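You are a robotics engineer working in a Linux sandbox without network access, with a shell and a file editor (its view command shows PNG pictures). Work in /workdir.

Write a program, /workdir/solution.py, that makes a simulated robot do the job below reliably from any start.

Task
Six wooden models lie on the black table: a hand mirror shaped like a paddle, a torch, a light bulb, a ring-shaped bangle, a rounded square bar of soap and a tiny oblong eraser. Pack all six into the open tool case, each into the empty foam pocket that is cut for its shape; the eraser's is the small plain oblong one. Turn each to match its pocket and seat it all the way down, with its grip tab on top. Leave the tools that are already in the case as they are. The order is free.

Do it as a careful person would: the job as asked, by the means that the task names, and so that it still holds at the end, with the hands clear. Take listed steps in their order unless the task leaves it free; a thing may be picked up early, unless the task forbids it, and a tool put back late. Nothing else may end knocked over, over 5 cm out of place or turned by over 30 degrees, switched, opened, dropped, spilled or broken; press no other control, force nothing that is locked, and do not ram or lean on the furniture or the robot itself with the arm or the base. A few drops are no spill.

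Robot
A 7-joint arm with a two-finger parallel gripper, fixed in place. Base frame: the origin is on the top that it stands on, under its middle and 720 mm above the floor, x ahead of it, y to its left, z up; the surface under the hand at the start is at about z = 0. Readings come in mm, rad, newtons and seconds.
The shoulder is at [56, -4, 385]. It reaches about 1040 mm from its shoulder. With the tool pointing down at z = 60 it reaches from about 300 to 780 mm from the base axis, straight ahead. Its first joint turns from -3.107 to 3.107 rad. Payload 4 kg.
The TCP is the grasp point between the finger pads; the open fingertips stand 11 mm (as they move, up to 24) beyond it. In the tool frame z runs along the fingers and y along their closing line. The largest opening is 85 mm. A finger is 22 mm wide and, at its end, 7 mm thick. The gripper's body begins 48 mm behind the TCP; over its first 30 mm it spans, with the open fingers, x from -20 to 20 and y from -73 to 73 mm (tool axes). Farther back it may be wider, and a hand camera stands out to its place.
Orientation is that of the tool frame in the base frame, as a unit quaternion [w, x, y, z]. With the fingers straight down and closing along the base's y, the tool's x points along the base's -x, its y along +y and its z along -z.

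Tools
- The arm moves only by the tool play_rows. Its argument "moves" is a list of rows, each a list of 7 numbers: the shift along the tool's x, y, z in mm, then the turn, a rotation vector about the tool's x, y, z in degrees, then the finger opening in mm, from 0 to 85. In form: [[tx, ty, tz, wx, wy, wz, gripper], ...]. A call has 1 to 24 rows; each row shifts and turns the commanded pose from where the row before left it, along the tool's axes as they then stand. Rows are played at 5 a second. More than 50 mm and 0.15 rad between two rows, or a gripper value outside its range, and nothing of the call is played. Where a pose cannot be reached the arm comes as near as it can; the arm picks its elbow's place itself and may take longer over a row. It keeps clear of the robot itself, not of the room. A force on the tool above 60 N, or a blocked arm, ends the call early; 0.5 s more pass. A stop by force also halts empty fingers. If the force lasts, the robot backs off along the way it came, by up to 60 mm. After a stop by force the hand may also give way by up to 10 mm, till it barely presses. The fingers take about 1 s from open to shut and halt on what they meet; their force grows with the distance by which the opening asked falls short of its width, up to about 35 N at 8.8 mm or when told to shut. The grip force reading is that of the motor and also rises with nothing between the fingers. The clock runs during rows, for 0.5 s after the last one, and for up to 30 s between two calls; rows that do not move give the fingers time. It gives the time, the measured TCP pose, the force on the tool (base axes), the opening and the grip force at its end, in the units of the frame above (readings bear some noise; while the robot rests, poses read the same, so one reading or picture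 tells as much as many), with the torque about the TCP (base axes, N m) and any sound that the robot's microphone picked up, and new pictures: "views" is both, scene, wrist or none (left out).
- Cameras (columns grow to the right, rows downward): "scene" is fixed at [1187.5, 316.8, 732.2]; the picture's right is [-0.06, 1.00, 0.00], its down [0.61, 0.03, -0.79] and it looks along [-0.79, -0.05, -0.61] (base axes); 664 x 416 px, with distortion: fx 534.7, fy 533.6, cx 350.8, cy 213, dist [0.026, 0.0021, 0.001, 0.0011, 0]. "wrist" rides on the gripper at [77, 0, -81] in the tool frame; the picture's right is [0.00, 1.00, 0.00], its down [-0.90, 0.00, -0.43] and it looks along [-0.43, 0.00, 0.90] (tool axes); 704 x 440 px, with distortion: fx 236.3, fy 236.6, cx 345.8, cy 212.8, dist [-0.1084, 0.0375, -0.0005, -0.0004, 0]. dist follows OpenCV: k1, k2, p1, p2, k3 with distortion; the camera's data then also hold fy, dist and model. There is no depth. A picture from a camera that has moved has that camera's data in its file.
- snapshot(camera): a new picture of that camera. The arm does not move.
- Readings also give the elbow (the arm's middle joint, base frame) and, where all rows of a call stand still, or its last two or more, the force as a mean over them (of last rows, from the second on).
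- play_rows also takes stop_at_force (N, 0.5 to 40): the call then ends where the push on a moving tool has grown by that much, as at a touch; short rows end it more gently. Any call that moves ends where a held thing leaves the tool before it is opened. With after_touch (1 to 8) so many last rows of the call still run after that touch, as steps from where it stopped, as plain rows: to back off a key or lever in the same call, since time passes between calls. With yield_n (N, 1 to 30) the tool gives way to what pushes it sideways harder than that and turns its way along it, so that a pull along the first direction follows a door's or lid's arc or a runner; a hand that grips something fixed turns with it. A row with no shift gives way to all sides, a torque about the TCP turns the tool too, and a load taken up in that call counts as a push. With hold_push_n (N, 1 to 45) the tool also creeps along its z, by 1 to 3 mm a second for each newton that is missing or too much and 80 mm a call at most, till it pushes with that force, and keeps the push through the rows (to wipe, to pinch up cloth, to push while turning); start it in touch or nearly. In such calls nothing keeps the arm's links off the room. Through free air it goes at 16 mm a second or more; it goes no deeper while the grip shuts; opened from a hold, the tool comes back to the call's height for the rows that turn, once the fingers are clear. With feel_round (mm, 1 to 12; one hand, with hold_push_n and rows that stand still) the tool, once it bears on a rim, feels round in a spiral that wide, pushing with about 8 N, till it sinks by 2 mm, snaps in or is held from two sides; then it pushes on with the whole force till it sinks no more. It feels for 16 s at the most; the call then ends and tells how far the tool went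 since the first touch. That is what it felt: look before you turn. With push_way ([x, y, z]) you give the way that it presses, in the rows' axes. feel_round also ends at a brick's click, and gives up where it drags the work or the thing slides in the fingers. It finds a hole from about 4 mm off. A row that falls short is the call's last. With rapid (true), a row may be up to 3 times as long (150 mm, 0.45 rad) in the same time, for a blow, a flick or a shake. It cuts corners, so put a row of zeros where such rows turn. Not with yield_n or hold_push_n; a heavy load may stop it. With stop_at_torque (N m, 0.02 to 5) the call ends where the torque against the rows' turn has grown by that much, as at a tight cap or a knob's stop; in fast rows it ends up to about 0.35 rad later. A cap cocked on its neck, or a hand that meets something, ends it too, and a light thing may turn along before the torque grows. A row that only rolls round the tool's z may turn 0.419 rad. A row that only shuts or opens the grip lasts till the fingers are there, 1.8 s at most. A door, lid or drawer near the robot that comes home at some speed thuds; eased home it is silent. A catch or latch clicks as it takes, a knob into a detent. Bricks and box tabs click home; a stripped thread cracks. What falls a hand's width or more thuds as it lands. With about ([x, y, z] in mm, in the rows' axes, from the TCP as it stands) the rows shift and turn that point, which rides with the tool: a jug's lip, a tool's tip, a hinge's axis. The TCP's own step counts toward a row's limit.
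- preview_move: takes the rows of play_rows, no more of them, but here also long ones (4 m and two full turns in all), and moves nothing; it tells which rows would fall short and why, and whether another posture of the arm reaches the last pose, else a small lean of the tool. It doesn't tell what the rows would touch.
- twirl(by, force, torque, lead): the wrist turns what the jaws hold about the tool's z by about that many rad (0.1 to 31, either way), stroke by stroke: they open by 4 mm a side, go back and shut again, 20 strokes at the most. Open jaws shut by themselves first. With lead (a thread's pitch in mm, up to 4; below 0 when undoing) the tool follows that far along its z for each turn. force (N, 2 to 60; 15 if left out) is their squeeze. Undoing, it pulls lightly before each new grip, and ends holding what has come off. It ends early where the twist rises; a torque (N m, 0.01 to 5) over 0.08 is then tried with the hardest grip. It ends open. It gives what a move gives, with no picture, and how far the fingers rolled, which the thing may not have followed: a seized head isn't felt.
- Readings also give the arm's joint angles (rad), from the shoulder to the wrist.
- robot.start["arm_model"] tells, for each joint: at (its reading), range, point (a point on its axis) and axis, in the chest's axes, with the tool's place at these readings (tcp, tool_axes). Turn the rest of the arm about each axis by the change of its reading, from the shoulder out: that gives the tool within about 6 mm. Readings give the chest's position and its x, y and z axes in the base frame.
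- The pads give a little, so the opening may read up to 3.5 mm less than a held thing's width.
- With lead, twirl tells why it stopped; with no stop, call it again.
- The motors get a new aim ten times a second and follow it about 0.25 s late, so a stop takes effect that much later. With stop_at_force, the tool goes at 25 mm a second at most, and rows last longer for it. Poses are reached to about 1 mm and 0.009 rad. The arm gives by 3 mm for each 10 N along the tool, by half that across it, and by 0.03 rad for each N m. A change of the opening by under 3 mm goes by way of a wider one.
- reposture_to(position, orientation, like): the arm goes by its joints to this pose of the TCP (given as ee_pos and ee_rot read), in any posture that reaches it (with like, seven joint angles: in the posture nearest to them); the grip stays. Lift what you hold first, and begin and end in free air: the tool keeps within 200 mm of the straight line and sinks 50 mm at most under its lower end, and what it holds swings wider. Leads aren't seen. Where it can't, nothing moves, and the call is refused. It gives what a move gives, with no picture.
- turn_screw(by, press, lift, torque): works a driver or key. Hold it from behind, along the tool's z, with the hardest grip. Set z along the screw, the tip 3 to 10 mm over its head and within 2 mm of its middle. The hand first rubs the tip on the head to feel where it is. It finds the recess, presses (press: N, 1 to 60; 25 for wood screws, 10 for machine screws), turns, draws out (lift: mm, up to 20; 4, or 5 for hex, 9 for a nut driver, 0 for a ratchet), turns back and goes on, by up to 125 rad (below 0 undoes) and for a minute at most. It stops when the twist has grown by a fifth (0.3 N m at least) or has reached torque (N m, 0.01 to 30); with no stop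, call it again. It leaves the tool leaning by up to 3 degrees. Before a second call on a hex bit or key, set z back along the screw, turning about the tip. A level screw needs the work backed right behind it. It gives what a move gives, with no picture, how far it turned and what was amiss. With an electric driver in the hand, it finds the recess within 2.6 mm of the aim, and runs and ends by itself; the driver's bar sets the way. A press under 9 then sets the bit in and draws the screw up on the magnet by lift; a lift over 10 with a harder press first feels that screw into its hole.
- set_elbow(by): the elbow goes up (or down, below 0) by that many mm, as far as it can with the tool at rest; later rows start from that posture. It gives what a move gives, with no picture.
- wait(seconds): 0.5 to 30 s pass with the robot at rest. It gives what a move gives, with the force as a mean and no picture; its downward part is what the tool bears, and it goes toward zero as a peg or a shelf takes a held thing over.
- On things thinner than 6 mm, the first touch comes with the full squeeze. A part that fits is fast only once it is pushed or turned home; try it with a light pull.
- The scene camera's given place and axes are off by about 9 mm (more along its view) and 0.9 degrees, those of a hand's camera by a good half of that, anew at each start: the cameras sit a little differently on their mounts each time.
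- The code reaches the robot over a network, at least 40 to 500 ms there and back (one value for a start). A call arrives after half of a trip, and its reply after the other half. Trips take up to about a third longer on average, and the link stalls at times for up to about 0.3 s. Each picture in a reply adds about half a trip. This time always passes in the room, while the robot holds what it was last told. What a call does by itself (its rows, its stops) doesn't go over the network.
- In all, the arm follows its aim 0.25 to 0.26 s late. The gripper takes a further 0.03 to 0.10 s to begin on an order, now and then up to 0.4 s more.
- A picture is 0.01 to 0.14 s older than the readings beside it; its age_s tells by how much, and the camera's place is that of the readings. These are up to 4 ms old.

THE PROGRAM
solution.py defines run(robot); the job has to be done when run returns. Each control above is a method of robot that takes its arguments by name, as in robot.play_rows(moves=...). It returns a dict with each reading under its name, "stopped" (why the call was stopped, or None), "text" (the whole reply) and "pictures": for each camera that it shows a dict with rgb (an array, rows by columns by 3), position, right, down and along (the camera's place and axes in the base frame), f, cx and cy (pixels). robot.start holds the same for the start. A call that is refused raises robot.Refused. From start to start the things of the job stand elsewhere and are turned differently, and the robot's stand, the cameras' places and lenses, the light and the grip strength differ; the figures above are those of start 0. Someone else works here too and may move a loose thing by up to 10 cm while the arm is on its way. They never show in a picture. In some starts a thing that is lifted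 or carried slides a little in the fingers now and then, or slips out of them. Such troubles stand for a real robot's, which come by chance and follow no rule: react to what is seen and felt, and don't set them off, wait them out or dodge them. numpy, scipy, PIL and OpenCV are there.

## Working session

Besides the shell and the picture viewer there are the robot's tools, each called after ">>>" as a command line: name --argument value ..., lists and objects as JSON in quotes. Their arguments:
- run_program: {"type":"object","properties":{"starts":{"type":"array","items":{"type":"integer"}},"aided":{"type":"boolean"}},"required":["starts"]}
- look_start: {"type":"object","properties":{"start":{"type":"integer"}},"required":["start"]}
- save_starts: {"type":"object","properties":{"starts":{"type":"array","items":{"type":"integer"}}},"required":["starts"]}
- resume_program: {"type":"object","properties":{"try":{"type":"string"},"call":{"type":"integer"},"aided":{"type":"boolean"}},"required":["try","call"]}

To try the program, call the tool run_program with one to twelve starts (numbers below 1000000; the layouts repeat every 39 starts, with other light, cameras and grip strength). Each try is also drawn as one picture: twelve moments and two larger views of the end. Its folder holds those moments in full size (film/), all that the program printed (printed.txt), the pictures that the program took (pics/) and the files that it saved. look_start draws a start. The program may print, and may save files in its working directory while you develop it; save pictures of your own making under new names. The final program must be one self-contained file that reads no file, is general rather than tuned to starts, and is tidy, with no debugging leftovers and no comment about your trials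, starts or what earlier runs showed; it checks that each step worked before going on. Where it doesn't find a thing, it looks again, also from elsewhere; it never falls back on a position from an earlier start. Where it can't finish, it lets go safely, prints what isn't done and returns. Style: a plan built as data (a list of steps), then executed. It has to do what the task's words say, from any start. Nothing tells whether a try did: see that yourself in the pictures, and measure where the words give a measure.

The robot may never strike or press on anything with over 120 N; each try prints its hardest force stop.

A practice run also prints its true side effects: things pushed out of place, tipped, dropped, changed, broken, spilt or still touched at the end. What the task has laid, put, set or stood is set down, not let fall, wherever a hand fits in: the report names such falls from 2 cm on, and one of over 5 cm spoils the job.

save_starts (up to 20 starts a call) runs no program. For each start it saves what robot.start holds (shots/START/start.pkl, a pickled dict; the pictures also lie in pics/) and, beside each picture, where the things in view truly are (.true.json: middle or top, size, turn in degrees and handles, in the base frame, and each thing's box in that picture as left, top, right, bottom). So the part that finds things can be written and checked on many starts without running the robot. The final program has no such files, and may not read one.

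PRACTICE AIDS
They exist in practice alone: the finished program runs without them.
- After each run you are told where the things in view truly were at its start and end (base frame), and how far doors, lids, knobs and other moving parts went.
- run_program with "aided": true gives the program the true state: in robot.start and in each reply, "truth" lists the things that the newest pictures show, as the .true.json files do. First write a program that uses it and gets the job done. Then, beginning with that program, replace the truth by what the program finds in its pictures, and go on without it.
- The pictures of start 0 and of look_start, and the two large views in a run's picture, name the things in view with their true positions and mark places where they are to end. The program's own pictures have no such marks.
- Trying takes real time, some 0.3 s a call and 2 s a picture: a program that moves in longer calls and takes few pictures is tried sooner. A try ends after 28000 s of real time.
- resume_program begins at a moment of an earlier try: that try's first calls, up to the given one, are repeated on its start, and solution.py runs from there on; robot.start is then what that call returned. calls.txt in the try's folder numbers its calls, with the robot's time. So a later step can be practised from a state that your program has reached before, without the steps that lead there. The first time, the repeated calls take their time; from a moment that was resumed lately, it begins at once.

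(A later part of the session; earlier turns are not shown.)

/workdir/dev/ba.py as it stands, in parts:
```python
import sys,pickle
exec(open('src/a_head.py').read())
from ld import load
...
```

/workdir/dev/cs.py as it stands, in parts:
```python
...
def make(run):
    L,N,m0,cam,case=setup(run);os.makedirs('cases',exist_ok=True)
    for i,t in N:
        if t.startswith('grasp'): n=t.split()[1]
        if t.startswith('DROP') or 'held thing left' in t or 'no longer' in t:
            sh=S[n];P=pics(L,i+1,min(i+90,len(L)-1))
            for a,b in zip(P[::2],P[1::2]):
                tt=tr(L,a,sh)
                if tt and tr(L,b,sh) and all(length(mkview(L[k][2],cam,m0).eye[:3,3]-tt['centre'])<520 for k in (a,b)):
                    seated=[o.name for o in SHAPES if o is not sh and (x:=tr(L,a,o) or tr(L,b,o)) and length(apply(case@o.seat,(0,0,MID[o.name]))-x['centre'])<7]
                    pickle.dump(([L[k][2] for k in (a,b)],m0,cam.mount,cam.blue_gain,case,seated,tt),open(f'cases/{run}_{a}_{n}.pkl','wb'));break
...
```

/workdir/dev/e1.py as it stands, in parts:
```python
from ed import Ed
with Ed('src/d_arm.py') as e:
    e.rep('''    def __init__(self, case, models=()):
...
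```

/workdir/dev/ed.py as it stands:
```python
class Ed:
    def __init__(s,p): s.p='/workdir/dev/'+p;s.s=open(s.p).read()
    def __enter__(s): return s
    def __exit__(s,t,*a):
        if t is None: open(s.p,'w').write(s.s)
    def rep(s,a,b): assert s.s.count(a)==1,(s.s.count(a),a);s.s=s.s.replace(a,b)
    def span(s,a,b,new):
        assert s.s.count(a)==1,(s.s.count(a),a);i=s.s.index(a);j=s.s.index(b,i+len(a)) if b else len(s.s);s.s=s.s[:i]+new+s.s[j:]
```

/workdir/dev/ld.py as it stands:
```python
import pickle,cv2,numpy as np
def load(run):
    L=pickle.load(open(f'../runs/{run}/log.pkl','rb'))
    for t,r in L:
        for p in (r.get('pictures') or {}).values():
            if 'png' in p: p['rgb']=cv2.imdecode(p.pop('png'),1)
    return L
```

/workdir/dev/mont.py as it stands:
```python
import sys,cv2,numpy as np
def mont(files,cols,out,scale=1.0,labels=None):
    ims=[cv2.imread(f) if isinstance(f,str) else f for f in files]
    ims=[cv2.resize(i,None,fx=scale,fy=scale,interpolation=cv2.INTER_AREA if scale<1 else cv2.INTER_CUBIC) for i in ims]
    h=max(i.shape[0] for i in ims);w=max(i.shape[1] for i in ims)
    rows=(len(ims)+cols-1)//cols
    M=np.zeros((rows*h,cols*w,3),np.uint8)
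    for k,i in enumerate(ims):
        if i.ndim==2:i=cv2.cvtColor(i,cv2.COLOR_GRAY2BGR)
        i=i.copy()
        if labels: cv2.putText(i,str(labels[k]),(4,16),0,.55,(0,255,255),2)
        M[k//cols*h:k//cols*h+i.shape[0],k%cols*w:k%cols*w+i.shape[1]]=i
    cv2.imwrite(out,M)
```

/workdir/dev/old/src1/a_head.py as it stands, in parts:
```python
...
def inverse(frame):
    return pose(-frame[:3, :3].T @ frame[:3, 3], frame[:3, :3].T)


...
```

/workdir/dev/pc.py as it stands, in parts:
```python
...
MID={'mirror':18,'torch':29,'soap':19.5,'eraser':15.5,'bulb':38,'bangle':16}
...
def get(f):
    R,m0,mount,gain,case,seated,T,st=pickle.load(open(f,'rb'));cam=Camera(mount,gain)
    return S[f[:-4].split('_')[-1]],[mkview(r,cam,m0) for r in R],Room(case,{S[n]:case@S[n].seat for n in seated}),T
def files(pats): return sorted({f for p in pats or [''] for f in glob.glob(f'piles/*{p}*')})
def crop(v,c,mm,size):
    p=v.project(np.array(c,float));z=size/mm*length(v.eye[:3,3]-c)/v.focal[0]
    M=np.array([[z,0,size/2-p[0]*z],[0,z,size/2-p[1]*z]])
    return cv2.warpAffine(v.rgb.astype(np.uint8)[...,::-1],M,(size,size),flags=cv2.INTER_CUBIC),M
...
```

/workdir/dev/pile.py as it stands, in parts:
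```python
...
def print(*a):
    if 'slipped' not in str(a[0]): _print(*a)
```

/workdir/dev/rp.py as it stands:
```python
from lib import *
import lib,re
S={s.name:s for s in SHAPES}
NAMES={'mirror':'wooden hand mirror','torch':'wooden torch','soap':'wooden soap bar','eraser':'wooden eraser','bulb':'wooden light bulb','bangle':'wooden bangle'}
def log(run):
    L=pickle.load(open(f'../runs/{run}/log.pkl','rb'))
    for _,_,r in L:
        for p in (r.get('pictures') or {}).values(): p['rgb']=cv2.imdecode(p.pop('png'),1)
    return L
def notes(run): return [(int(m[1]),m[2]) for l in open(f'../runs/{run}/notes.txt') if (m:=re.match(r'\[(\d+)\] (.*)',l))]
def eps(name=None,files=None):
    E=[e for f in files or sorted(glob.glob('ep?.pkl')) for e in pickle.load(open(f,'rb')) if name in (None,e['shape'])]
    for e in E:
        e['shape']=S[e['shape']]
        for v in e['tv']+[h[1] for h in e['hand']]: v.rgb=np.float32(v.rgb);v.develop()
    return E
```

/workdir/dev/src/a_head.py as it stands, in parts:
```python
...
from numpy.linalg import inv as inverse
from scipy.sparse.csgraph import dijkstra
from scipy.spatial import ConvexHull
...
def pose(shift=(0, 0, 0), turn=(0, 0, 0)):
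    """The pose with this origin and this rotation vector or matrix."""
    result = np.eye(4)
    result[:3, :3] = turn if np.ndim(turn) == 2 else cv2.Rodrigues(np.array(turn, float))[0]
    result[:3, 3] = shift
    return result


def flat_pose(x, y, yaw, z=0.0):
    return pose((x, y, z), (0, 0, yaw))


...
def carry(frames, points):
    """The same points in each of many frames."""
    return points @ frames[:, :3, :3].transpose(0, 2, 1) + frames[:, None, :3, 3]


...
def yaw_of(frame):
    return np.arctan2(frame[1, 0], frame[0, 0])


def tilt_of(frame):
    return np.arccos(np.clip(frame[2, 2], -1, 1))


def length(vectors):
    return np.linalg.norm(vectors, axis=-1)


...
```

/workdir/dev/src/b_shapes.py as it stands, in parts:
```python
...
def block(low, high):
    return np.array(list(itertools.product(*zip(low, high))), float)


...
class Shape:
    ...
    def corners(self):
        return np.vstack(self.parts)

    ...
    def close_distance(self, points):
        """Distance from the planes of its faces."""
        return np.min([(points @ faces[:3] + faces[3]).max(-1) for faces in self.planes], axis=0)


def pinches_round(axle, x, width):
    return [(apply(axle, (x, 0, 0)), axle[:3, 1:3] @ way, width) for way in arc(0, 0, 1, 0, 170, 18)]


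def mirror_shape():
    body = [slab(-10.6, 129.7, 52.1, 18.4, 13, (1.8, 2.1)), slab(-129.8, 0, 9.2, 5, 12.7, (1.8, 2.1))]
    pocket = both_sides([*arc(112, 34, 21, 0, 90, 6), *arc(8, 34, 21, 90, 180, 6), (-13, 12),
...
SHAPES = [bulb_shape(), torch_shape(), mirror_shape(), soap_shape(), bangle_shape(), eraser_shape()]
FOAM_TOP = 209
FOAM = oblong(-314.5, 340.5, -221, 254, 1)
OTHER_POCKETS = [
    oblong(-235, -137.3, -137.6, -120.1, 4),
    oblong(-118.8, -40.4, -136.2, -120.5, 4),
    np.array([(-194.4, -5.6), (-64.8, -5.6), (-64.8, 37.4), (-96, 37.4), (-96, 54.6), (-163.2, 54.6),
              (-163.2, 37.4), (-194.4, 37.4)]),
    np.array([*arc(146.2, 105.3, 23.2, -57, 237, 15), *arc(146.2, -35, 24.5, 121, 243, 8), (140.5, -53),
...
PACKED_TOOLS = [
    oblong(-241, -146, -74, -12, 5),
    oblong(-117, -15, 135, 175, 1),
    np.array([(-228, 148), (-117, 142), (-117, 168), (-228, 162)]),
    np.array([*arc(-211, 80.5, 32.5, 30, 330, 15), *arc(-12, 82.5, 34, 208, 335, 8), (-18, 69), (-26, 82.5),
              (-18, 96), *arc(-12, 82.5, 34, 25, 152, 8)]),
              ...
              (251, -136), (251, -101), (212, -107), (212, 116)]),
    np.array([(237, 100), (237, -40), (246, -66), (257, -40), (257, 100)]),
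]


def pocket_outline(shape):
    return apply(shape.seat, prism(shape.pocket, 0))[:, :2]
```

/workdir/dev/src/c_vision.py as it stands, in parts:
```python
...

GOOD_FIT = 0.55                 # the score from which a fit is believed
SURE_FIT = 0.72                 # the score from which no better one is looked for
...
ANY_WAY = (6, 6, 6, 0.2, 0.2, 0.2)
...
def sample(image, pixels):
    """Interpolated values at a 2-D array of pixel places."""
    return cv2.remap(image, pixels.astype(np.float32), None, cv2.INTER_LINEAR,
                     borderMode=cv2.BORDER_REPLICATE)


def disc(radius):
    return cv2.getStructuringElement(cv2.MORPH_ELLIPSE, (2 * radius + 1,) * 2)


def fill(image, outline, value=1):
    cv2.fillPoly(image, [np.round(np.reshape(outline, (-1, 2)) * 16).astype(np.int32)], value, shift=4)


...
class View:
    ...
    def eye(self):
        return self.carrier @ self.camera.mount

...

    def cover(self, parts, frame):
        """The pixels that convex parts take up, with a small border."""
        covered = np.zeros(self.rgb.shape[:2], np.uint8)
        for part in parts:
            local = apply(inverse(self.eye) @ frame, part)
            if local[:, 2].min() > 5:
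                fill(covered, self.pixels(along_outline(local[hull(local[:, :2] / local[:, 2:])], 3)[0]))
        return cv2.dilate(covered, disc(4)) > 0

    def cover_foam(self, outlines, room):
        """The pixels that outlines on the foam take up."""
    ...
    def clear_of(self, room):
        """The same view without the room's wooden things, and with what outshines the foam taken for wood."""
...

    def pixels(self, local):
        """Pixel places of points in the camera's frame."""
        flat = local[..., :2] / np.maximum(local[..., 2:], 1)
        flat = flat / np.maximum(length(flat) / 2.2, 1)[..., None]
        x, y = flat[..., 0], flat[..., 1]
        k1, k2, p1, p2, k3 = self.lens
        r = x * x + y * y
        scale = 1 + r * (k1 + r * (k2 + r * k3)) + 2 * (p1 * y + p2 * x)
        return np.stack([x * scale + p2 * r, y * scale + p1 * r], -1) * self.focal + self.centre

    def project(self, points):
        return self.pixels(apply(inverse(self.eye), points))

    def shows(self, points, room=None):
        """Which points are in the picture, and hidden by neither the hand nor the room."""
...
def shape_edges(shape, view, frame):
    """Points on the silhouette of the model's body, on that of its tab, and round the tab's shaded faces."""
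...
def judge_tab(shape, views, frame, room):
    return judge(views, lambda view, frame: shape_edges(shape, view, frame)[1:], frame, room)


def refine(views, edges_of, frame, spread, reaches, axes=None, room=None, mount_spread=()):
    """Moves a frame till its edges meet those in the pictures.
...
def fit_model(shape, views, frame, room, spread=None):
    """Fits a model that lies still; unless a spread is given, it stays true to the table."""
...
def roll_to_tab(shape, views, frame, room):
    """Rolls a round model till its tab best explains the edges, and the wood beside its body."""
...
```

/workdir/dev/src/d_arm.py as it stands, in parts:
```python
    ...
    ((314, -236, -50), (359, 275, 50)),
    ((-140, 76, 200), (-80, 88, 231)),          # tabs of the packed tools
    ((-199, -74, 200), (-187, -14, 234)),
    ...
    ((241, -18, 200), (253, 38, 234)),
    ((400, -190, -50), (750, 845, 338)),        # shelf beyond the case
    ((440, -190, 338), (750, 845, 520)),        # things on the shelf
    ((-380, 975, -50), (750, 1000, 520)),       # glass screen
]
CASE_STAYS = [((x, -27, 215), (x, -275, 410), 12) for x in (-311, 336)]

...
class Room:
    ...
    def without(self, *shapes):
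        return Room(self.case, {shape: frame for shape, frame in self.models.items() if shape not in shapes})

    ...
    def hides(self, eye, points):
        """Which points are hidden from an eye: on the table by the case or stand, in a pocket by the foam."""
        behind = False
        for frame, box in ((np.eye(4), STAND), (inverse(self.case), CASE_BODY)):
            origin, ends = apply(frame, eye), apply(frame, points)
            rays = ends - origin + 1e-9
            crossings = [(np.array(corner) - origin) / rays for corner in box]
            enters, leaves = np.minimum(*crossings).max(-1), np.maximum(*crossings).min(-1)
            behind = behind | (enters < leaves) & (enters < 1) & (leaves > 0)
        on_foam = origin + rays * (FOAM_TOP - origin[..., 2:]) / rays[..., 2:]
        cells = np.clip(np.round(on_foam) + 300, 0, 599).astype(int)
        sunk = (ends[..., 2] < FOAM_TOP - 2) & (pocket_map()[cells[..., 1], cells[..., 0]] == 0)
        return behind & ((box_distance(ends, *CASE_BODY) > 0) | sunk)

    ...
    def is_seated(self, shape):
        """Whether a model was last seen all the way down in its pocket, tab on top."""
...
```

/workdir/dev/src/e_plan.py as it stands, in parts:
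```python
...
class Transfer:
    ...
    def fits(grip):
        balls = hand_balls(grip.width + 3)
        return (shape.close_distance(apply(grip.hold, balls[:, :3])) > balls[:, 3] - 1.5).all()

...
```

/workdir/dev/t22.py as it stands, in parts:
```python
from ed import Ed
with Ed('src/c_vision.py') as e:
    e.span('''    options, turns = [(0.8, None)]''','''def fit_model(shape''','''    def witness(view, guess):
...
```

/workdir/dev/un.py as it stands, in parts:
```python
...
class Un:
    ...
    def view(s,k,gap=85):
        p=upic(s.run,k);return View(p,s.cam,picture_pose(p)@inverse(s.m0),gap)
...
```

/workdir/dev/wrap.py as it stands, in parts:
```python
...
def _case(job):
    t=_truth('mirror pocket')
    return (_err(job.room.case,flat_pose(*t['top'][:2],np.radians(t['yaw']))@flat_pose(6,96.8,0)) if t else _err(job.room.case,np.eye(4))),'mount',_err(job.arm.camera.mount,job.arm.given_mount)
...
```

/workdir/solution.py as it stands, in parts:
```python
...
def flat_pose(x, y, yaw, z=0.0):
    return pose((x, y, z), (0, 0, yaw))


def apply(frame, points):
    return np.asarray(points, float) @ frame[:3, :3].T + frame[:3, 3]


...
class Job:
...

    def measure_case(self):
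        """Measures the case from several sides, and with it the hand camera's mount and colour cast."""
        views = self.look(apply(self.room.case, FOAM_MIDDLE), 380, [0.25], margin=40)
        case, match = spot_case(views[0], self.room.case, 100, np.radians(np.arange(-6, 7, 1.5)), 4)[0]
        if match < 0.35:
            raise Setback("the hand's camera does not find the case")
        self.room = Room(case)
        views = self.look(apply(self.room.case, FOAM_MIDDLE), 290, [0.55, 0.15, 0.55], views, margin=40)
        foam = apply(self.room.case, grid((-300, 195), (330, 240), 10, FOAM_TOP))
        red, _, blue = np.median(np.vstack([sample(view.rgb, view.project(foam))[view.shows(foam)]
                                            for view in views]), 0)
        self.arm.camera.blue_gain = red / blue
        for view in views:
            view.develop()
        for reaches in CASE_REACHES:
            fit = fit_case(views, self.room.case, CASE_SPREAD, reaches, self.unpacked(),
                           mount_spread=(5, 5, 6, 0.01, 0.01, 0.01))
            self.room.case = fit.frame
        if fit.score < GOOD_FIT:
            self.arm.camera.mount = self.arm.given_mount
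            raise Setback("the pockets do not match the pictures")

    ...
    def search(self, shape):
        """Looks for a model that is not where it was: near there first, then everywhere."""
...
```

View /workdir/dev/m1.png

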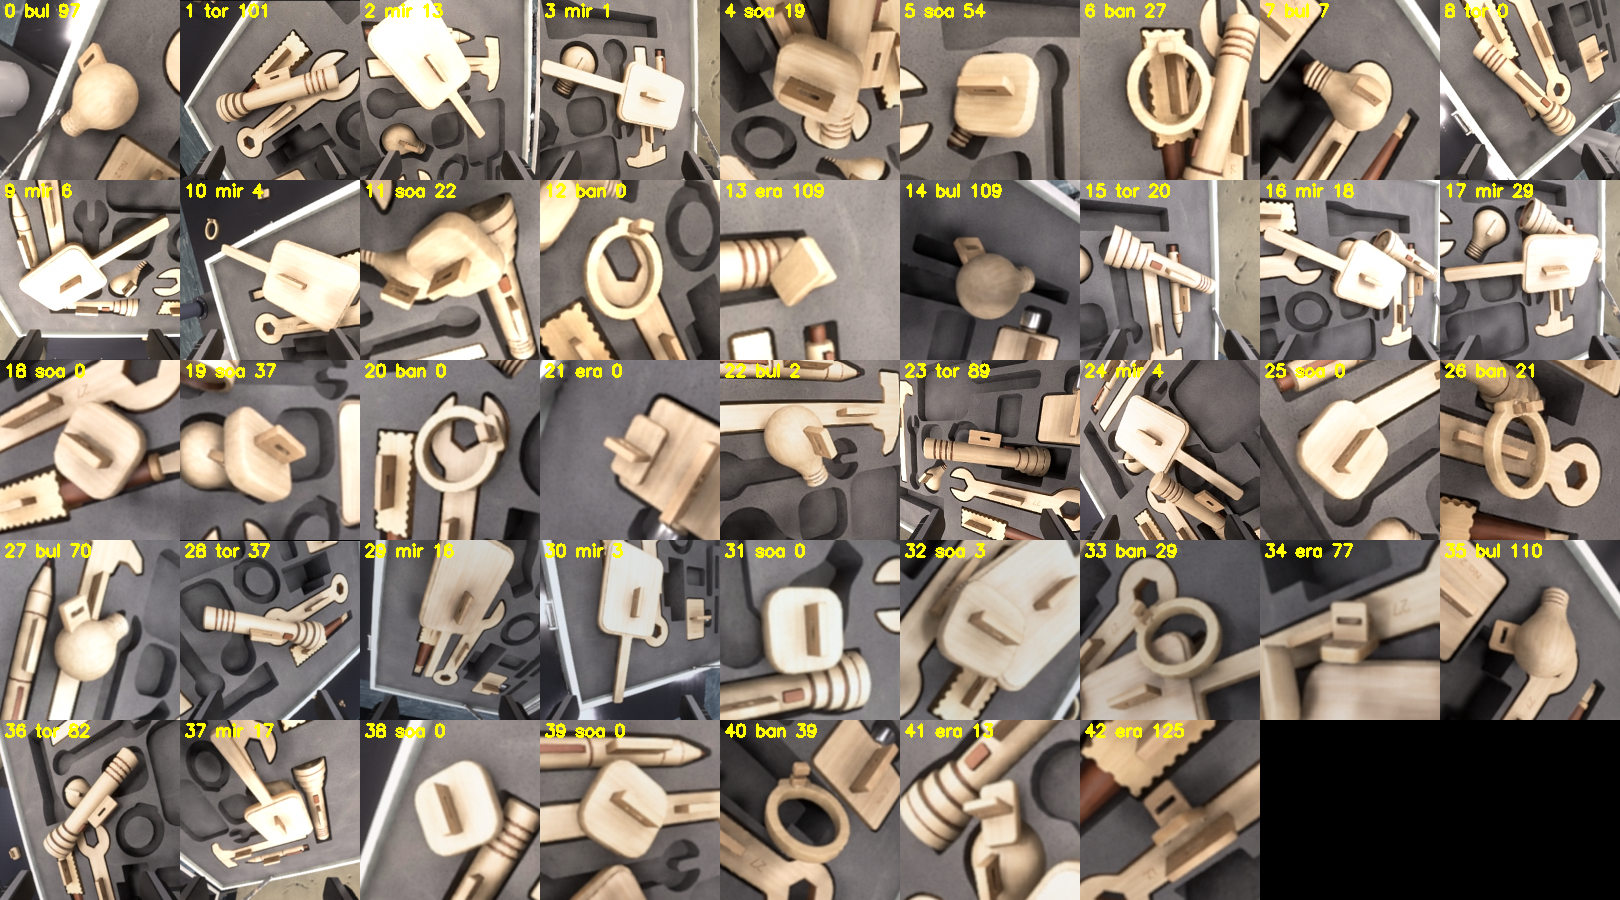

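```bash
cd /workdir/dev; cat > t52.py <<'E'
from rp import *
rows=[];nr=0
for d in sorted(glob.glob('../runs/*/notes.txt')):
    run=d.split('/')[2];N=notes(run)
    if not any(t.startswith('measure_case') for _,t in N): continue
    nr+=sum(t.startswith('grasp') for _,t in N)
    if not any('held thing left' in t for _,t in N): continue
    try: L=pickle.load(open(f'../runs/{run}/log.pkl','rb'))
    except Exception: continue
    t=next((x for _,_,r in L for x in r.get('truth') or [] if x['name']=='mirror pocket'),None)
    if t: case=flat_pose(*t['top'][:2],np.radians(t['yaw']))@flat_pose(6,96.8,0)
    else:
        v=eval(re.search(r'\[.*?\]',next(t for _,t in N if t.startswith('measure_case')))[0]);case=flat_pose(v[0],v[1],np.radians(v[5]))
    n=None
    for i,t in N:
        if t.startswith('grasp'): n=t.split()[1]
        if 'held thing left' in t: rows.append((run,n,apply(inverse(case),L[i][2]['ee_pos'])))
print(nr,len(rows))
over=[(r,n,p) for r,n,p in rows if -330<p[0]<354 and p[1]<272]
print(len(over))
for r,n,p in over: print(r.replace('_start','_'),n,p.round().astype(int).tolist(),end=' | ')
E
python t52.py; sed -n '/^def pocket_map/,/^class Kinematics/p' ../solution.py | head -12; sed -n '/^HOVER/,/^class Planner/p' ../solution.py | head -150
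```

```text
1038 106
17
006_10 bulb [73, 81, 336] | 006_10 torch [149, 107, 276] | 007_2 eraser [56, 175, 301] | 010_11 mirror [36, -90, 299] | 014_52 soap [93, 260, 350] | 017_1173 bangle [14, 110, 331] | 017_1182 bulb [74, 83, 273] | 017_1184 eraser [12, 202, 298] | 018_1175 mirror [37, -84, 301] | 018_1577 bangle [10, -8, 303] | 018_1578 soap [95, 235, 372] | 018_1586 torch [126, 196, 316] | 025_1953 eraser [-1, 214, 296] | 025_1969 torch [160, 192, 319] | 038_2 mirror [30, -99, 299] | 038_2 mirror [-156, 86, 308] | 038_2 eraser [-101, -45, 295] | def pocket_map():
    """The six pockets, at one cell a mm, with the case's origin in the middle."""
    cells = np.zeros((600, 600), np.uint8)
    for shape in SHAPES:
        fill(cells, pocket_outline(shape) + 300)
    return cells


def axis_turns(axis, angles):
    cross = np.cross(np.eye(3), axis)
    angles = np.asarray(angles)[:, None, None]
    return np.eye(3) + np.sin(angles) * cross + (1 - np.cos(angles)) * (cross @ cross)
HOVER = 45                      # height of a carried model over the foam or table before it is lowered


@dataclass(eq=False)
class Grip:
    hold: np.ndarray            # the tool's pose in the model's frame once the fingers are shut
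    reach: np.ndarray           # the same before that; it differs where shutting turns the model
    width: float
    opening: float
    cost: float
    packs: bool = False         # whether it is true and deep enough to seat the model with
    firm: bool = True           # whether it is deep enough to turn the model over with


@dataclass
class Transfer:
    """How a model gets from where it lies to its pocket, or to a better place on the table."""
    grip: Grip
    ready: np.ndarray           # posture before the grip
    escape: list                # shifts that lift the model clear
    goal: np.ndarray            # the model's pose at the end, in the case's frame
    hover: np.ndarray           # posture over the goal


def tab_grips(shape):
    """Grips across and along the tab, leaning about the closing line."""
    long, thick, _ = shape.tab_size
    full = min(14.5, (shape.seat @ shape.tab)[2, 3] - FOAM_TOP - 1.5)
    overhang = shape.centre[0] - shape.tab[0, 3]
    balance = np.clip(overhang, min(11 - long / 2, 0), max(long / 2 - 11, 0))
    kinds = [(full, 0), (8, 0), (full, 0.3), (full, -0.3), (full, 0.6), (full, -0.6)]
    for quarter, lean, (depth, twist) in itertools.product(range(4), np.radians(np.arange(-60, 61, 5)), kinds):
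        lengthwise, sunk = quarter % 2, depth - 11 * abs(np.sin(lean))
        if sunk < 2 or lengthwise and twist:
            continue
        width, along = (long, 0) if lengthwise else (thick, balance)
        middle = shape.tab @ flat_pose(along, 0, quarter * np.pi / 2) @ TOOL_DOWN
        hold = (middle @ pose((0, 0, 0.7 * sunk), (0, lean, 0))
                @ pose((0, 0, 0.3 * sunk / np.cos(lean) - fingertip(width))))
        lever = 0 if lengthwise else abs(overhang - balance)
        cost = (1.2 * lengthwise + 0.09 * lever + (1.5 if lean > 0 else 3) * lean ** 2 + 4 * abs(twist)
                + 0.5 * (full - depth))
        # A model that hangs off the side of the pads may swing, which a leaning hand's camera cannot see.
        packs = (depth, twist) == kinds[0] and -0.62 < lean < (0.2 if lever > 8 else 1.1)
        yield Grip(hold, turned_about(middle[:3, 3], (0, 0, twist)) @ hold, width, width + 26 + 25 * abs(twist),
                   cost, packs)


def body_grips(shape):
    """Grips from all round on the body and the ends of the tab, for a model that does not stand upright."""
    depths, pitch = ((7, 2), 5) if shape.axle is None else ((7,), 15)
    ends = [(apply(shape.tab, (0, 0, -below)), shape.tab[:3, 0], shape.tab_size[0]) for below in (0, 5)]
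    for (middle, way, width), depth, lean in [*itertools.product(shape.pinches, depths, range(0, 360, pitch)),
                                              *itertools.product(ends, (3, 0.5), range(0, 360, 5))]:
        for side in (0, np.pi):
            hold = (pose(middle, turn_onto((0, 1, 0), way)) @ pose(turn=(0, np.radians(lean), 0))
                    @ pose((0, 0, depth - fingertip(width)), (0, 0, side)))
            yield Grip(hold, hold, width, width + 14, 6.5 - 0.3 * depth, firm=depth > 1)


def rough_grips(shape, frame):
    """Level grips across the middle of a model as it lies, whatever its faces are like there."""
    probes = np.array(list(itertools.product((-12, 0, 12), np.arange(-46, 47, 2), np.arange(0, -36, -5))))
    middle = apply(frame, shape.centre)
    height = middle[2] - apply(frame, shape.corners)[:, 2].min()
    for yaw, lean in np.radians(list(itertools.product(range(0, 360, 15), (-45, -30, -15, 0, 15, 30, 45, 55, 65)))):
        back = max((2.5 + 11 * abs(np.sin(lean)) - height), -2)
        tips = inverse(frame) @ pose(middle + (0, 0, back), (0, 0, yaw)) @ pose(turn=(0, np.pi + lean, 0))
        inside = probes[shape.close_distance(apply(tips, probes)) < 0.5, 1]
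        if len(inside) and 8 < (width := np.ptp(inside) + 1) < 72:
            hold = tips @ pose((0, (inside.min() + inside.max()) / 2, -fingertip(width)))
            yield Grip(hold, hold, width, width + 12, 6 + 0.05 * width)


def touches(shape, frame, way):
    """Tool poses in which shut fingers take a model along this way, and their costs.

    At best the fingertips stand behind a part of it; else they press lightly on its top.
    """
    def space(tools):
        return (shape.close_distance(carry(inverse(frame) @ tools, balls[:, :3])) - balls[:, 3]).min(1)

    corners, balls, step = apply(frame, shape.corners), hand_balls(0), 8 * unit(way)
    low, high = corners.min(0), corners.max(0)
    spots = np.vstack([grid(low - 9, high + 9, 3, z) for z in np.arange(low[2] + 7, high[2] + 7, 3)])
    now, later = (shape.close_distance(apply(inverse(frame), spots + shift)) for shift in (0, step - (0, 0, 5)))
    spots = np.random.default_rng(0).permutation(spots[(now > 5) & (now < 8) & (later < now - 4)])[:50]
    leans = [(0, lean, 0) for lean in (-35, 0, 30, 50, 65, 75)] + [(lean, 0, 0) for lean in (-55, 55)]
    turns = np.array([flat_pose(0, 0, yaw) @ pose(turn=lean) @ TOOL_DOWN
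                      @ pose((7 * np.sign(lean[1]), 4 * np.sign(lean[0]), 4 - fingertip(0)))
                      for yaw in np.radians(np.arange(0, 360, 30)) for lean in np.radians(leans)])
    spots = np.repeat(spots, len(turns), 0)
    tools = np.array([shifted(turn, spot) for spot, turn in zip(spots, itertools.cycle(turns))])
    before, after = space(tools), space(shifted(tools, step))
    good = (before > 0.5) & ((after < -2) | (space(raised(tools, -5)) < before - 4))
    tools[:, 2, 3] -= (before + 4) * (after > -2)
    costs = 0.1 * length(np.cross(spots - apply(frame, shape.centre), unit(way))) + 0.6 * (after - before)
    return tools[good], costs[good]


@cache
def grips_on(shape):
    """All grips in which only the pads touch the model."""
    def fits(grip):
        balls = hand_balls(grip.width + 3)
        return (shape.close_distance(apply(grip.hold, balls[:, :3])) > balls[:, 3] - 1.5).all()

    return list(filter(fits, [*tab_grips(shape), *body_grips(shape)]))


def clears_table(frame, grip, margin):
    """Whether the hand, open or shut, stays above the table with this grip on a model that lies so."""
    up = (frame @ grip.hold)[2]
    return up[2] < -0.2 and all((balls[:, :3] @ up[:3] + up[3] - balls[:, 3]).min() > margin
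                                for balls in map(hand_balls, (grip.width, grip.opening)))


@cache
def stages(shape):
    """The poses in which a model can be let go on the table, best first.

    Each comes with the grips that suit it, and those among them that lead on to a better pose.
    """
    steady = [rest for rest in shape.rests if apply(rest, shape.centre)[2] < shape.centre[2] + 22]
    result, useful = [], {grip: 0 for grip in grips_on(shape) if grip.packs}
    for frame in [steady[0], *shape.tilts, *steady[1:]]:
        grips = [grip for grip in grips_on(shape) if grip.firm and clears_table(frame, grip, 3.5)]
        stays = any(frame is rest for rest in steady)
        onward = {grip: cost for grip, cost in useful.items() if stays and clears_table(frame, grip, 1)}
        if onward or not stays:
            result.append((frame, set(grips), onward))
            useful = dict.fromkeys(grips, 3 * tilt_of(frame)) | useful
    return result


def rise_over(shape, frame):
    """How far a model is lifted from where it lies or is to lie."""
    lowest = apply(frame, shape.corners)[:, 2].min()
    return HOVER + (max(FOAM_TOP - lowest, 0) if lowest > 100 else 0)


class Planner:
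```

```bash
cd /workdir/dev; cat > pf.py <<'E'
from pc import *
import lib
TOOL_TABS=[((-138,78,209),(-82,86,230)),((-197,-72,209),(-189,-16,233)),((-90,151,209),(-38,159,232)),((195,-86,209),(203,-28,233)),((243,-16,209),(251,36,233))]
@cache
def pocket_map():
    cells = np.zeros((600, 600), np.uint8)
    for outline in OTHER_POCKETS + [pocket_outline(shape) for shape in SHAPES]:
        fill(cells, outline + 300)
    return cells
lib.pocket_map=pocket_map
@cache
def skin(shape):
    rng=np.random.default_rng(0)
    P=rng.uniform(shape.corners.min(0),shape.corners.max(0),(20000,3));d=shape.close_distance(P)
    return P[(d<-0.5)&(d>-2.5)][:200]
K=dict(edge=4.0,neg=2.0,n=600,it=120,top=40,known=0.05,border=2)
def among(view,room):
    v=view.clear_of(room);hand=view.free
    known=v.cover_foam(PACKED_TOOLS,room)
    for parts,frame in [([block(*b) for b in TOOL_TABS],room.case)]+[(s.parts,f) for s,f in room.models.items()]:
        known|=cv2.erode(np.uint8(v.cover(parts,frame)),disc(4))
    known=cv2.dilate(known,disc(K['border']))>0
    foam=v.cover_foam([FOAM],room)>0
    v.novel=np.float32(v.solid*(foam&~known&hand))
    v.evidence=np.float32((v.novel+K['known']*v.solid-K['neg']*(1-v.solid))*hand)
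    v.free=hand
    inside=v.solid*K['edge']/2.5
    v.wood=np.float32(np.dstack([v.wood,inside*(v.shade+16),inside*(-v.shade-10)]))
    return v
def volume(views,room,point,reach,cell=2.5):
    c=apply(inverse(room.case),point);low=np.array([c[0]-reach,c[1]-reach,135]);high=np.array([c[0]+reach,c[1]+reach,300])
    G=np.stack(np.meshgrid(*[np.arange(a,b,cell,dtype=np.float32) for a,b in zip(low,high)],indexing='ij'),-1);sh=G.shape[:3]
    P=apply(room.case,G.reshape(sh[0],-1,3));E=0;ok=1
    for v in views:
        e=sample(v.evidence,v.project(P))*v.shows(P,room);E=E+e;ok=np.minimum(ok,e)
    cells=np.clip(np.round(G[...,:2])+300,0,599).astype(int)
    E=(E/len(views)).reshape(sh);buried=(G[...,2]<FOAM_TOP-2)&(pocket_map()[cells[...,1],cells[...,0]]==0)
    E[buried]=-K['neg']
    return np.pad(E[1:-1,1:-1,1:-1],1,constant_values=-K['neg']),low,cell
def guesses(shape,E,low,cell):
    rng=np.random.default_rng(0);n=K['n'];P=np.float32(skin(shape)-shape.centre)
    def score(R,t,E):
        I=np.clip(np.round((P@np.float32(R).transpose(0,2,1)+np.float32(t[:,None]-low))/cell).astype(np.int32),0,np.array(E.shape)-1)
        return E[I[...,0],I[...,1],I[...,2]].mean(1)
    w=np.maximum(E,0).ravel().astype(float)**2;seeds=np.column_stack(np.unravel_index(rng.choice(len(w),n,p=w/w.sum()),E.shape))*cell+low
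    R=(Rotation.from_rotvec(rng.normal(size=(n,3))*(1,1,0)*rng.choice([.2,1.2],(n,1)))*Rotation.from_euler('z',rng.uniform(0,6.283,(n,1)))).as_matrix()
    t=seeds-np.einsum('nij,nj->ni',R,rng.choice(P,n))*.6;s=score(R,t,E)
    for k in np.geomspace(10,1,K['it']):
        step=k*rng.uniform(.2,1,(n,1))
        R2=Rotation.from_rotvec(rng.normal(size=(n,3))*step/P.std(0).sum()).as_matrix()@R;t2=t+rng.normal(size=(n,3))*step*.7
        s2=score(R2,t2,E);b=s2>s;R[b],t[b],s[b]=R2[b],t2[b],s2[b]
    out=[]
    for k in np.argsort(-s):
        F=pose(t[k],R[k])@pose(-np.array(shape.centre));key=apply(F,skin(shape)[:30])
        if all(length(key-o).mean()>5 for _,_,o in out): out.append((s[k],F,key))
        if len(out)>=K['top']: break
    return out,lambda F:score(F[None,:3,:3],apply(F,shape.centre)[None],E)[0]
def terr(sh,F,t):
    dy=(np.degrees(yaw_of(F))-t['yaw']+180/sh.symmetry)%(360/sh.symmetry)-180/sh.symmetry
    return length(apply(F,(0,0,MID[sh.name]))-t['centre']),np.degrees(tilt_of(F))-t['tilt'],dy
if __name__=='__main__':
    FS=files([]);sel=[int(a) for a in sys.argv[1:]] or range(len(FS))
    for i in sel:
        sh,V,room,T=get(FS[i]);t=T[sh.name];t0=time.time()
        W=[among(v,room) for v in V[:4]]
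        E,low,cell=volume(W,room,np.array(t['centre'])+(20,-25,0),sh.radius+70);t1=time.time()
        G,sc=guesses(sh,E,low,cell);t2=time.time();fits=[]
        for s,F,_ in G:
            f=refine(W,partial(shape_edges,sh),room.case@F,ANY_WAY,(6,4,3,2),pose(apply(room.case@F,sh.centre)),room)
            fits.append((f.score,sc(inverse(room.case)@f.frame),s,*terr(sh,f.frame,t),*terr(sh,room.case@F,t)[:2]))
        A=np.array(fits);b=np.argmax(A[:,0]+A[:,1]);g=np.argmin(A[:,3]+np.abs(A[:,4])/3)
        p=lambda k:f'#{k} e{A[k,0]:.2f} v{A[k,1]:.2f}/{A[k,2]:.2f} d{A[k,3]:.0f} t{A[k,4]:.0f}'
        print(i,sh.name[:3],p(b),'' if A[b,3]<4 and abs(A[b,4])<8 else '| '+p(g),f'{t1-t0:.0f} {t2-t1:.0f} {time.time()-t2:.0f}s',flush=True)
E
export OMP_NUM_THREADS=1; python pf.py $(seq 0 21) > o1.txt 2>&1 & python pf.py $(seq 22 42) > o2.txt 2>&1; wait; cat o1.txt o2.txt
```

```text
0 bul #7 e0.90 v0.89/0.91 d11 t41 | #16 e0.85 v0.93/0.85 d1 t1 2 0 2s
1 tor #15 e0.78 v0.52/0.43 d5 t44 | #2 e0.77 v0.50/0.51 d2 t-5 4 0 2s
2 mir #1 e0.94 v0.60/0.59 d1 t0  7 1 2s
3 mir #5 e0.91 v0.59/0.41 d1 t-0  7 1 2s
4 soa #31 e0.44 v0.56/0.58 d26 t111 | #33 e0.39 v0.51/0.58 d24 t8 1 0 2s
5 soa #17 e0.86 v0.44/0.43 d1 t-1  1 0 2s
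6 ban #4 e0.84 v0.57/0.55 d1 t1  1 0 3s
7 bul #8 e0.83 v0.61/0.58 d1 t1  1 1 2s
8 tor #2 e0.90 v0.71/0.71 d1 t1  4 0 2s
9 mir #4 e0.93 v0.64/0.51 d1 t0  7 0 2s
10 mir #4 e0.87 v0.59/0.58 d0 t0  7 0 2s
11 soa #34 e0.79 v0.23/0.23 d2 t-0  1 0 2s
12 ban #0 e0.84 v0.38/0.41 d0 t1  1 0 3s
13 era #16 e0.90 v0.76/0.71 d2 t2  1 0 1s
14 bul #1 e0.96 v0.92/0.92 d2 t-0  2 0 2s
15 tor #20 e0.89 v0.69/0.36 d1 t1  4 0 2s
16 mir #0 e0.85 v0.79/0.80 d1 t-0  6 1 2s
17 mir #2 e0.65 v0.65/0.55 d28 t108 | #30 e0.55 v0.33/0.36 d7 t-18 7 1 2s
18 soa #6 e0.88 v0.66/0.65 d1 t1  1 0 2s
19 soa #19 e0.54 v0.71/0.72 d91 t46 | #26 e0.48 v0.65/0.71 d74 t58 1 0 1s
20 ban #4 e0.83 v0.35/0.37 d0 t1  1 0 3s
21 era #0 e0.82 v0.12/0.15 d0 t2  1 0 1s
22 bul #0 e0.87 v0.70/0.72 d1 t1  2 0 2s
23 tor #0 e0.87 v0.74/0.73 d2 t-2  4 0 2s
24 mir #0 e0.88 v0.93/0.94 d1 t-0  7 1 2s
25 soa #21 e0.90 v0.58/0.50 d1 t1  1 1 2s
26 ban #7 e0.53 v0.80/0.84 d59 t26 | #14 e0.51 v0.80/0.82 d56 t24 1 1 3s
27 bul #24 e0.81 v0.18/0.13 d25 t67 | #18 e0.73 v0.17/0.15 d0 t2 1 0 2s
28 tor #13 e0.81 v0.53/0.39 d1 t1  4 0 2s
29 mir #4 e0.86 v0.42/0.29 d3 t0  7 0 2s
30 mir #5 e0.86 v0.32/0.31 d2 t0  8 1 2s
31 soa #0 e0.92 v0.85/0.87 d1 t1  1 0 2s
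32 soa #19 e0.42 v0.58/0.62 d42 t77 | #25 e0.40 v0.59/0.62 d25 t59 1 0 2s
33 ban #6 e0.38 v0.73/0.73 d73 t19 | #23 e0.37 v0.67/0.69 d31 t4 1 0 3s
34 era #9 e0.56 v0.90/0.94 d135 t51 | #18 e0.19 v0.71/0.92 d98 t-4 1 0 1s
35 bul #0 e0.79 v0.75/0.75 d2 t1  2 1 2s
36 tor #8 e0.77 v0.68/0.58 d10 t72 | #10 e0.73 v0.72/0.56 d3 t-0 4 1 2s
37 mir #5 e0.86 v0.70/0.62 d1 t0  7 0 2s
38 soa #5 e0.92 v0.90/0.87 d1 t1  1 0 2s
39 soa #4 e0.34 v0.72/0.75 d81 t115 | #22 e0.23 v0.45/0.72 d66 t51 1 0 2s
40 ban #0 e0.80 v0.91/0.91 d1 t-0  1 0 3s
41 era #19 e0.30 v1.00/1.04 d98 t118 | #36 e0.20 v1.00/1.04 d77 t5 1 0 2s
42 era #0 e0.32 v0.84/0.90 d139 t-40 | #28 e0.30 v0.38/0.82 d143 t3 1 0 1s
```

```bash
cd /workdir/dev; python - <<'E'
from ed import Ed
with Ed('src/b_shapes.py') as e:
    e.rep('''(257, -40), (257, 100)]),
]
''','''(257, -40), (257, 100)]),
]
TOOL_TABS = [((-140, 76, 200), (-80, 88, 231)), ((-199, -74, 200), (-187, -14, 234)),
             ((-92, 149, 200), (-36, 161, 233)), ((193, -88, 200), (205, -26, 234)), ((241, -18, 200), (253, 38, 234))]
''')
with Ed('src/d_arm.py') as e:
    e.span('    ((-140, 76, 200), (-80, 88, 231)), ','    ((400, -190, -50)','')
    e.rep('''# glass screen
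''','''# glass screen
    *TOOL_TABS,
''')
    e.rep('''The six pockets, at one''','''The pockets without a tool, at one''')
    e.rep('''    for shape in SHAPES:
        fill(cells, pocket_outline(shape) + 300)''','''    for outline in [*OTHER_POCKETS, *map(pocket_outline, SHAPES)]:
        fill(cells, outline + 300)''')
with Ed('src/b_shapes.py') as e:
    e.rep('''for faces in self.planes], axis=0)
''','''for faces in self.planes], axis=0)

    @cached_property
    def skins(self):
        """Points just inside its faces, and points a little outside them."""
        points = np.random.default_rng(0).uniform(self.corners.min(0) - 8, self.corners.max(0) + 8, (20000, 3))
        distances = self.close_distance(points)
        return [points[np.abs(distances - depth) < 1][:200] for depth in (-1.5, 7)]
''')
with Ed('src/c_vision.py') as e:
    e.rep('''    def cover(self, parts, frame):
        """The pixels that convex parts take up, with a small border."""''','''    def cover(self, parts, frame, border=4):
        """The pixels that convex parts take up, with a border."""''')
    e.rep('return cv2.dilate(covered, disc(4)) > 0','return cv2.dilate(covered, disc(border)) > 0')
    e.rep('''    def pixels(self, local):''','''    def on_top_of(self, room):
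        """The same view for a model that may lie on the packed things: edges within the wood count too."""
        view = self.clear_of(room)
        tones = [1.6 * self.solid * tone for tone in (self.shade + 16, -self.shade - 10)]
        view.free, view.wood = self.free, np.dstack([view.wood, *tones])
        return view

    def stray_wood(self, room):
        """A map of how much each pixel speaks for, or against, wood that does not belong in the case."""
        known = cv2.dilate(self.cover_foam(PACKED_TOOLS, room), disc(2)) > 0
        known |= self.cover([block(*box) for box in TOOL_TABS], room.case, 1) | (self.cover_foam([FOAM], room) == 0)
        for shape, frame in room.models.items():
            known |= self.cover(shape.parts, frame, 2)
        return np.float32(self.solid * (K['neg'] + K['known'] + ~known) - K['neg'])

    def pixels(self, local):''')
    e.rep('''GOOD_FIT = 0.55''','''K=dict(neg=2,known=.05,out=.5,n=800,it=120,top=40)
GOOD_FIT = 0.55''')
    e.s=e.s.rstrip('\n')+'''


class Carving:
    """The space in and over the foam, as cells that tell how well the views agree on stray wood there."""

    CELL = 3
    LOW, HIGH = np.array([*FOAM.min(0), 135]), np.array([*FOAM.max(0), 300])

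    def __init__(self, views, room):
        cells = np.moveaxis(np.indices(((self.HIGH - self.LOW) // self.CELL).astype(int)), 0, -1)
        places = (self.LOW + self.CELL * cells).reshape(len(cells), -1, 3)
        self.case, self.places = room.case, apply(room.case, places)
        votes = [sample(view.stray_wood(room), view.project(self.places)) * view.shows(self.places, room)
                 for view in views]
        buried = (places[..., 2] < FOAM_TOP - 2) & ~over_pocket(places)
        self.votes = np.where(buried, -K['neg'], np.mean(votes, 0)).reshape(cells.shape[:3])

    def support(self, shape, frames):
        """For each pose, how well the stray wood fills the model and ends with it."""
        inner, outer = (map_coordinates(self.votes, ((carry(inverse(self.case) @ frames, skin) - self.LOW).T
                                                     / self.CELL), order=0) for skin in shape.skins)
        return inner.mean(0) - K['out'] * outer.clip(0).mean(0)

    def guesses(self, shape, count=K['n']):
        """Unlike poses that have much support, from random ones that climb by ever smaller steps."""
        random, weights = np.random.default_rng(0), self.votes.clip(1e-6).ravel().astype(float) ** 2
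        seeds = random.choice(self.places.reshape(-1, 3), count, p=weights / weights.sum())
        frames = (poses(seeds, random.normal(size=(count, 3)) * random.choice((0.2, 1.2), (count, 1)))
                  @ poses(0, random.uniform(0, (0, 0, 2 * np.pi), (count, 3)))
                  @ poses(-(random.choice(shape.skins[0], count) + shape.centre) / 2, np.zeros((count, 3))))
        scores, lever = self.support(shape, frames), shape.skins[0].std(0).sum()
        for span in np.geomspace(10, 1, K['it']):
            shifts, turns = random.normal(size=(2, count, 3)) * random.uniform(0.2 * span, span, (count, 1))
            moved = frames @ poses(0.7 * shifts + shape.centre, turns / lever) @ inverse(pose(shape.centre))
            better = (new_scores := self.support(shape, moved)) > scores
            frames[better], scores[better] = moved[better], new_scores[better]
        marks = carry(frames, shape.skins[0][:30])
        for _ in range(K['top']):
            yield frames[scores.argmax()]
            scores[length(marks - marks[scores.argmax()]).mean(1) < 5] = -np.inf


def find_stray(shape, views, room):
    """The pose of a model that lies anyhow in the case, if the views show it."""
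    def fitted(frame):
        fit = fit_model(shape, views, frame, room, ANY_WAY)
        support = carving.support(shape, fit.frame[None])[0]
        return fit.score + support + 0.3 * judge_tab(shape, views, fit.frame, room).score, support, fit

    earlier, room = [room.models[shape]] if shape in room.models else [], room.without(shape)
    carving, views = Carving(views, room), [view.on_top_of(room) for view in views]
    options = sorted(map(fitted, [*earlier, *carving.guesses(shape)]), key=lambda option: -option[0])
    if shape.axle is not None:
        options += [fitted(roll_to_tab(shape, views, fit.frame, room)) for *_, fit in options[:3]]
    _, support, fit = max(options, key=lambda option: option[0])
    K['dbg']=options
    return fit.frame if fit.score > 0.62 and support > 0 else None
'''
with Ed('src/a_head.py') as e:
    e.rep('from scipy.sparse','from scipy.ndimage import map_coordinates\nfrom scipy.sparse')
    e.rep('''def flat_pose(''','''def poses(shifts, turns):
    """Many poses, from their origins and rotation vectors."""
    result = np.tile(np.eye(4), (len(turns), 1, 1))
    result[:, :3, :3], result[:, :3, 3] = Rotation.from_rotvec(turns).as_matrix(), shifts
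    return result


def flat_pose(''')
with Ed('src/d_arm.py') as e:
    e.rep('''        cells = np.clip(np.round(on_foam) + 300, 0, 599).astype(int)
        sunk = (ends[..., 2] < FOAM_TOP - 2) & (pocket_map()[cells[..., 1], cells[..., 0]] == 0)
''','''        sunk = (ends[..., 2] < FOAM_TOP - 2) & ~over_pocket(on_foam)
''')
    e.rep('''def axis_turns(''','''def over_pocket(points):
    """Which points, in the case's frame, lie within the outline of such a pocket."""
    cells = np.clip(np.round(points) + 300, 0, 599).astype(int)
    return pocket_map()[cells[..., 1], cells[..., 0]] > 0


def axis_turns(''')
E
cat > pf.py <<'E'
"""pf.py far|near|far2 [k=v ...] [runs...]"""
from pc import *
def terr(sh,F,t): return length(apply(F,(0,0,MID[sh.name]))-t['centre']),np.degrees(tilt_of(F))-t['tilt']
def good(sh,F,t): d,a=terr(sh,F,t);return d<4.5 and abs(a)<9
def known(f): 
    try: return pickle.load(open('poses/'+f[6:],'rb'))
    except OSError: return None
def with_strays(FS,i,sh,room,T):
    for g in FS[:i]:
        o=S[g[:-4].split('_')[-1]]
        if g.split('_')[:2]==FS[i].split('_')[:2] and o is not sh and (F:=known(g)) is not None and o.name in T and terr(o,F,T[o.name])[0]<12: room.models[o]=F
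if __name__=='__main__':
    mode=sys.argv[1];K.update({a.split('=')[0]:eval(a.split('=')[1]) for a in sys.argv if '=' in a});os.makedirs('poses',exist_ok=True)
    FS=files([]);sel=[int(a) for a in sys.argv[2:] if '=' not in a] or range(len(FS));ok=[];TT=[]
    for i in sel:
        sh,V,room,T=get(FS[i]);t=T[sh.name];t0=time.time();with_strays(FS,i,sh,room,T)
        F=find_stray(sh,{'far':V[:4],'far2':V[:2],'far3':V[:3],'near':V[4:7],'near4':V[4:8]}[mode],room);TT.append(time.time()-t0)
        O=sorted(K['dbg'],key=lambda o:-o[0]);p=lambda o:'e{:.2f} v{:.2f} T{:.2f} d{:.0f} t{:.0f}'.format(o[2].score,o[1],(o[0]-o[1]-o[2].score)/.3,*terr(sh,o[2].frame,t))
        if F is not None and good(sh,F,t):
            ok.append((O[0][2].score,O[0][1]))
            if known(FS[i]) is None: pickle.dump(F,open('poses/'+FS[i][6:],'wb'))
        else: print(i,sh.name[:3],'NONE' if F is None else 'WRONG',p(O[0]),'|',next((p(o) for o in O if good(sh,o[2].frame,t)),''),[s.name[:3] for s in room.models if not room.is_seated(s)],flush=True)
    print(mode,len(ok),'of',len(sel),'low',np.sort(ok,0)[:3].T.round(2).tolist(),f'{np.mean(TT):.0f}s')
E
cat > pf.sh <<'E'
export OMP_NUM_THREADS=1 OPENBLAS_NUM_THREADS=1; n=$(ls piles | wc -l); h=$((n/2+1)); python pf.py "$@" $(seq 0 $((h-1))) > o1.txt 2>&1 & python pf.py "$@" $(seq $h $((n-1))) > o2.txt 2>&1; wait; cat o1.txt o2.txt
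E
bash pf.sh near
```

```text
near 22 of 22 low [[0.68, 0.8, 0.8], [0.1, 0.21, 0.31]] 9s
27 bul WRONG e0.83 v0.31 T0.77 d25 t68 | e0.79 v0.37 T0.61 d0 t2 []
34 era NONE e0.43 v0.63 T0.60 d37 t68 |  ['ban']
39 soa NONE e0.37 v0.74 T0.13 d76 t34 |  []
41 era NONE e0.47 v0.76 T0.63 d146 t149 |  []
42 era NONE e0.33 v0.74 T0.66 d189 t5 |  []
near 16 of 21 low [[0.79, 0.8, 0.81], [0.12, 0.22, 0.25]] 9s
```

```bash
cd /workdir/dev; bash pf.sh far; cat > pv.py <<'E'
from pf import *
FS=files([]);ims=[]
for i in map(int,sys.argv[2:]):
    sh,V,room,T=get(FS[i]);t=T[sh.name];with_strays(FS,i,sh,room,T);W=V[4:7] if sys.argv[1]=='near' else V[:4]
    find_stray(sh,W,room);O=sorted(K['dbg'],key=lambda o:-o[0]);G=[o for o in O if good(sh,o[2].frame,t)]
    for v in (W+V[7:])[:4]:
        im,M=crop(v,t['centre'],min(2*sh.radius+50,280),320)
        for o,c in [(O[0],(0,0,255))]+[(o,(255,0,0)) for o in G[:1]]:
            for p,_,l in shape_edges(sh,v,o[2].frame):
                for q in v.project(apply(o[2].frame,p))*M[0,0]+M[:,2]: cv2.circle(im,(int(q[0]*8),int(q[1]*8)),8,c,-1,cv2.LINE_AA,3)
        ims.append(im)
mont(ims,4,'m1.png')
E
python pv.py near 27
```

```text
far 22 of 22 low [[0.77, 0.78, 0.79], [0.11, 0.21, 0.26]] 10s
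27 bul WRONG e0.82 v0.12 T0.67 d25 t69 | e0.73 v0.19 T0.53 d2 t-4 []
32 soa NONE e0.60 v-0.04 T0.65 d319 t147 |  ['mir']
34 era NONE e0.47 v0.69 T0.51 d130 t68 |  ['ban']
39 soa NONE e0.51 v0.63 T0.03 d81 t152 |  []
41 era NONE e0.46 v0.72 T0.67 d139 t147 |  []
42 era NONE e0.49 v0.70 T0.71 d201 t-12 |  []
far 15 of 21 low [[0.73, 0.76, 0.79], [0.23, 0.28, 0.36]] 10s
```

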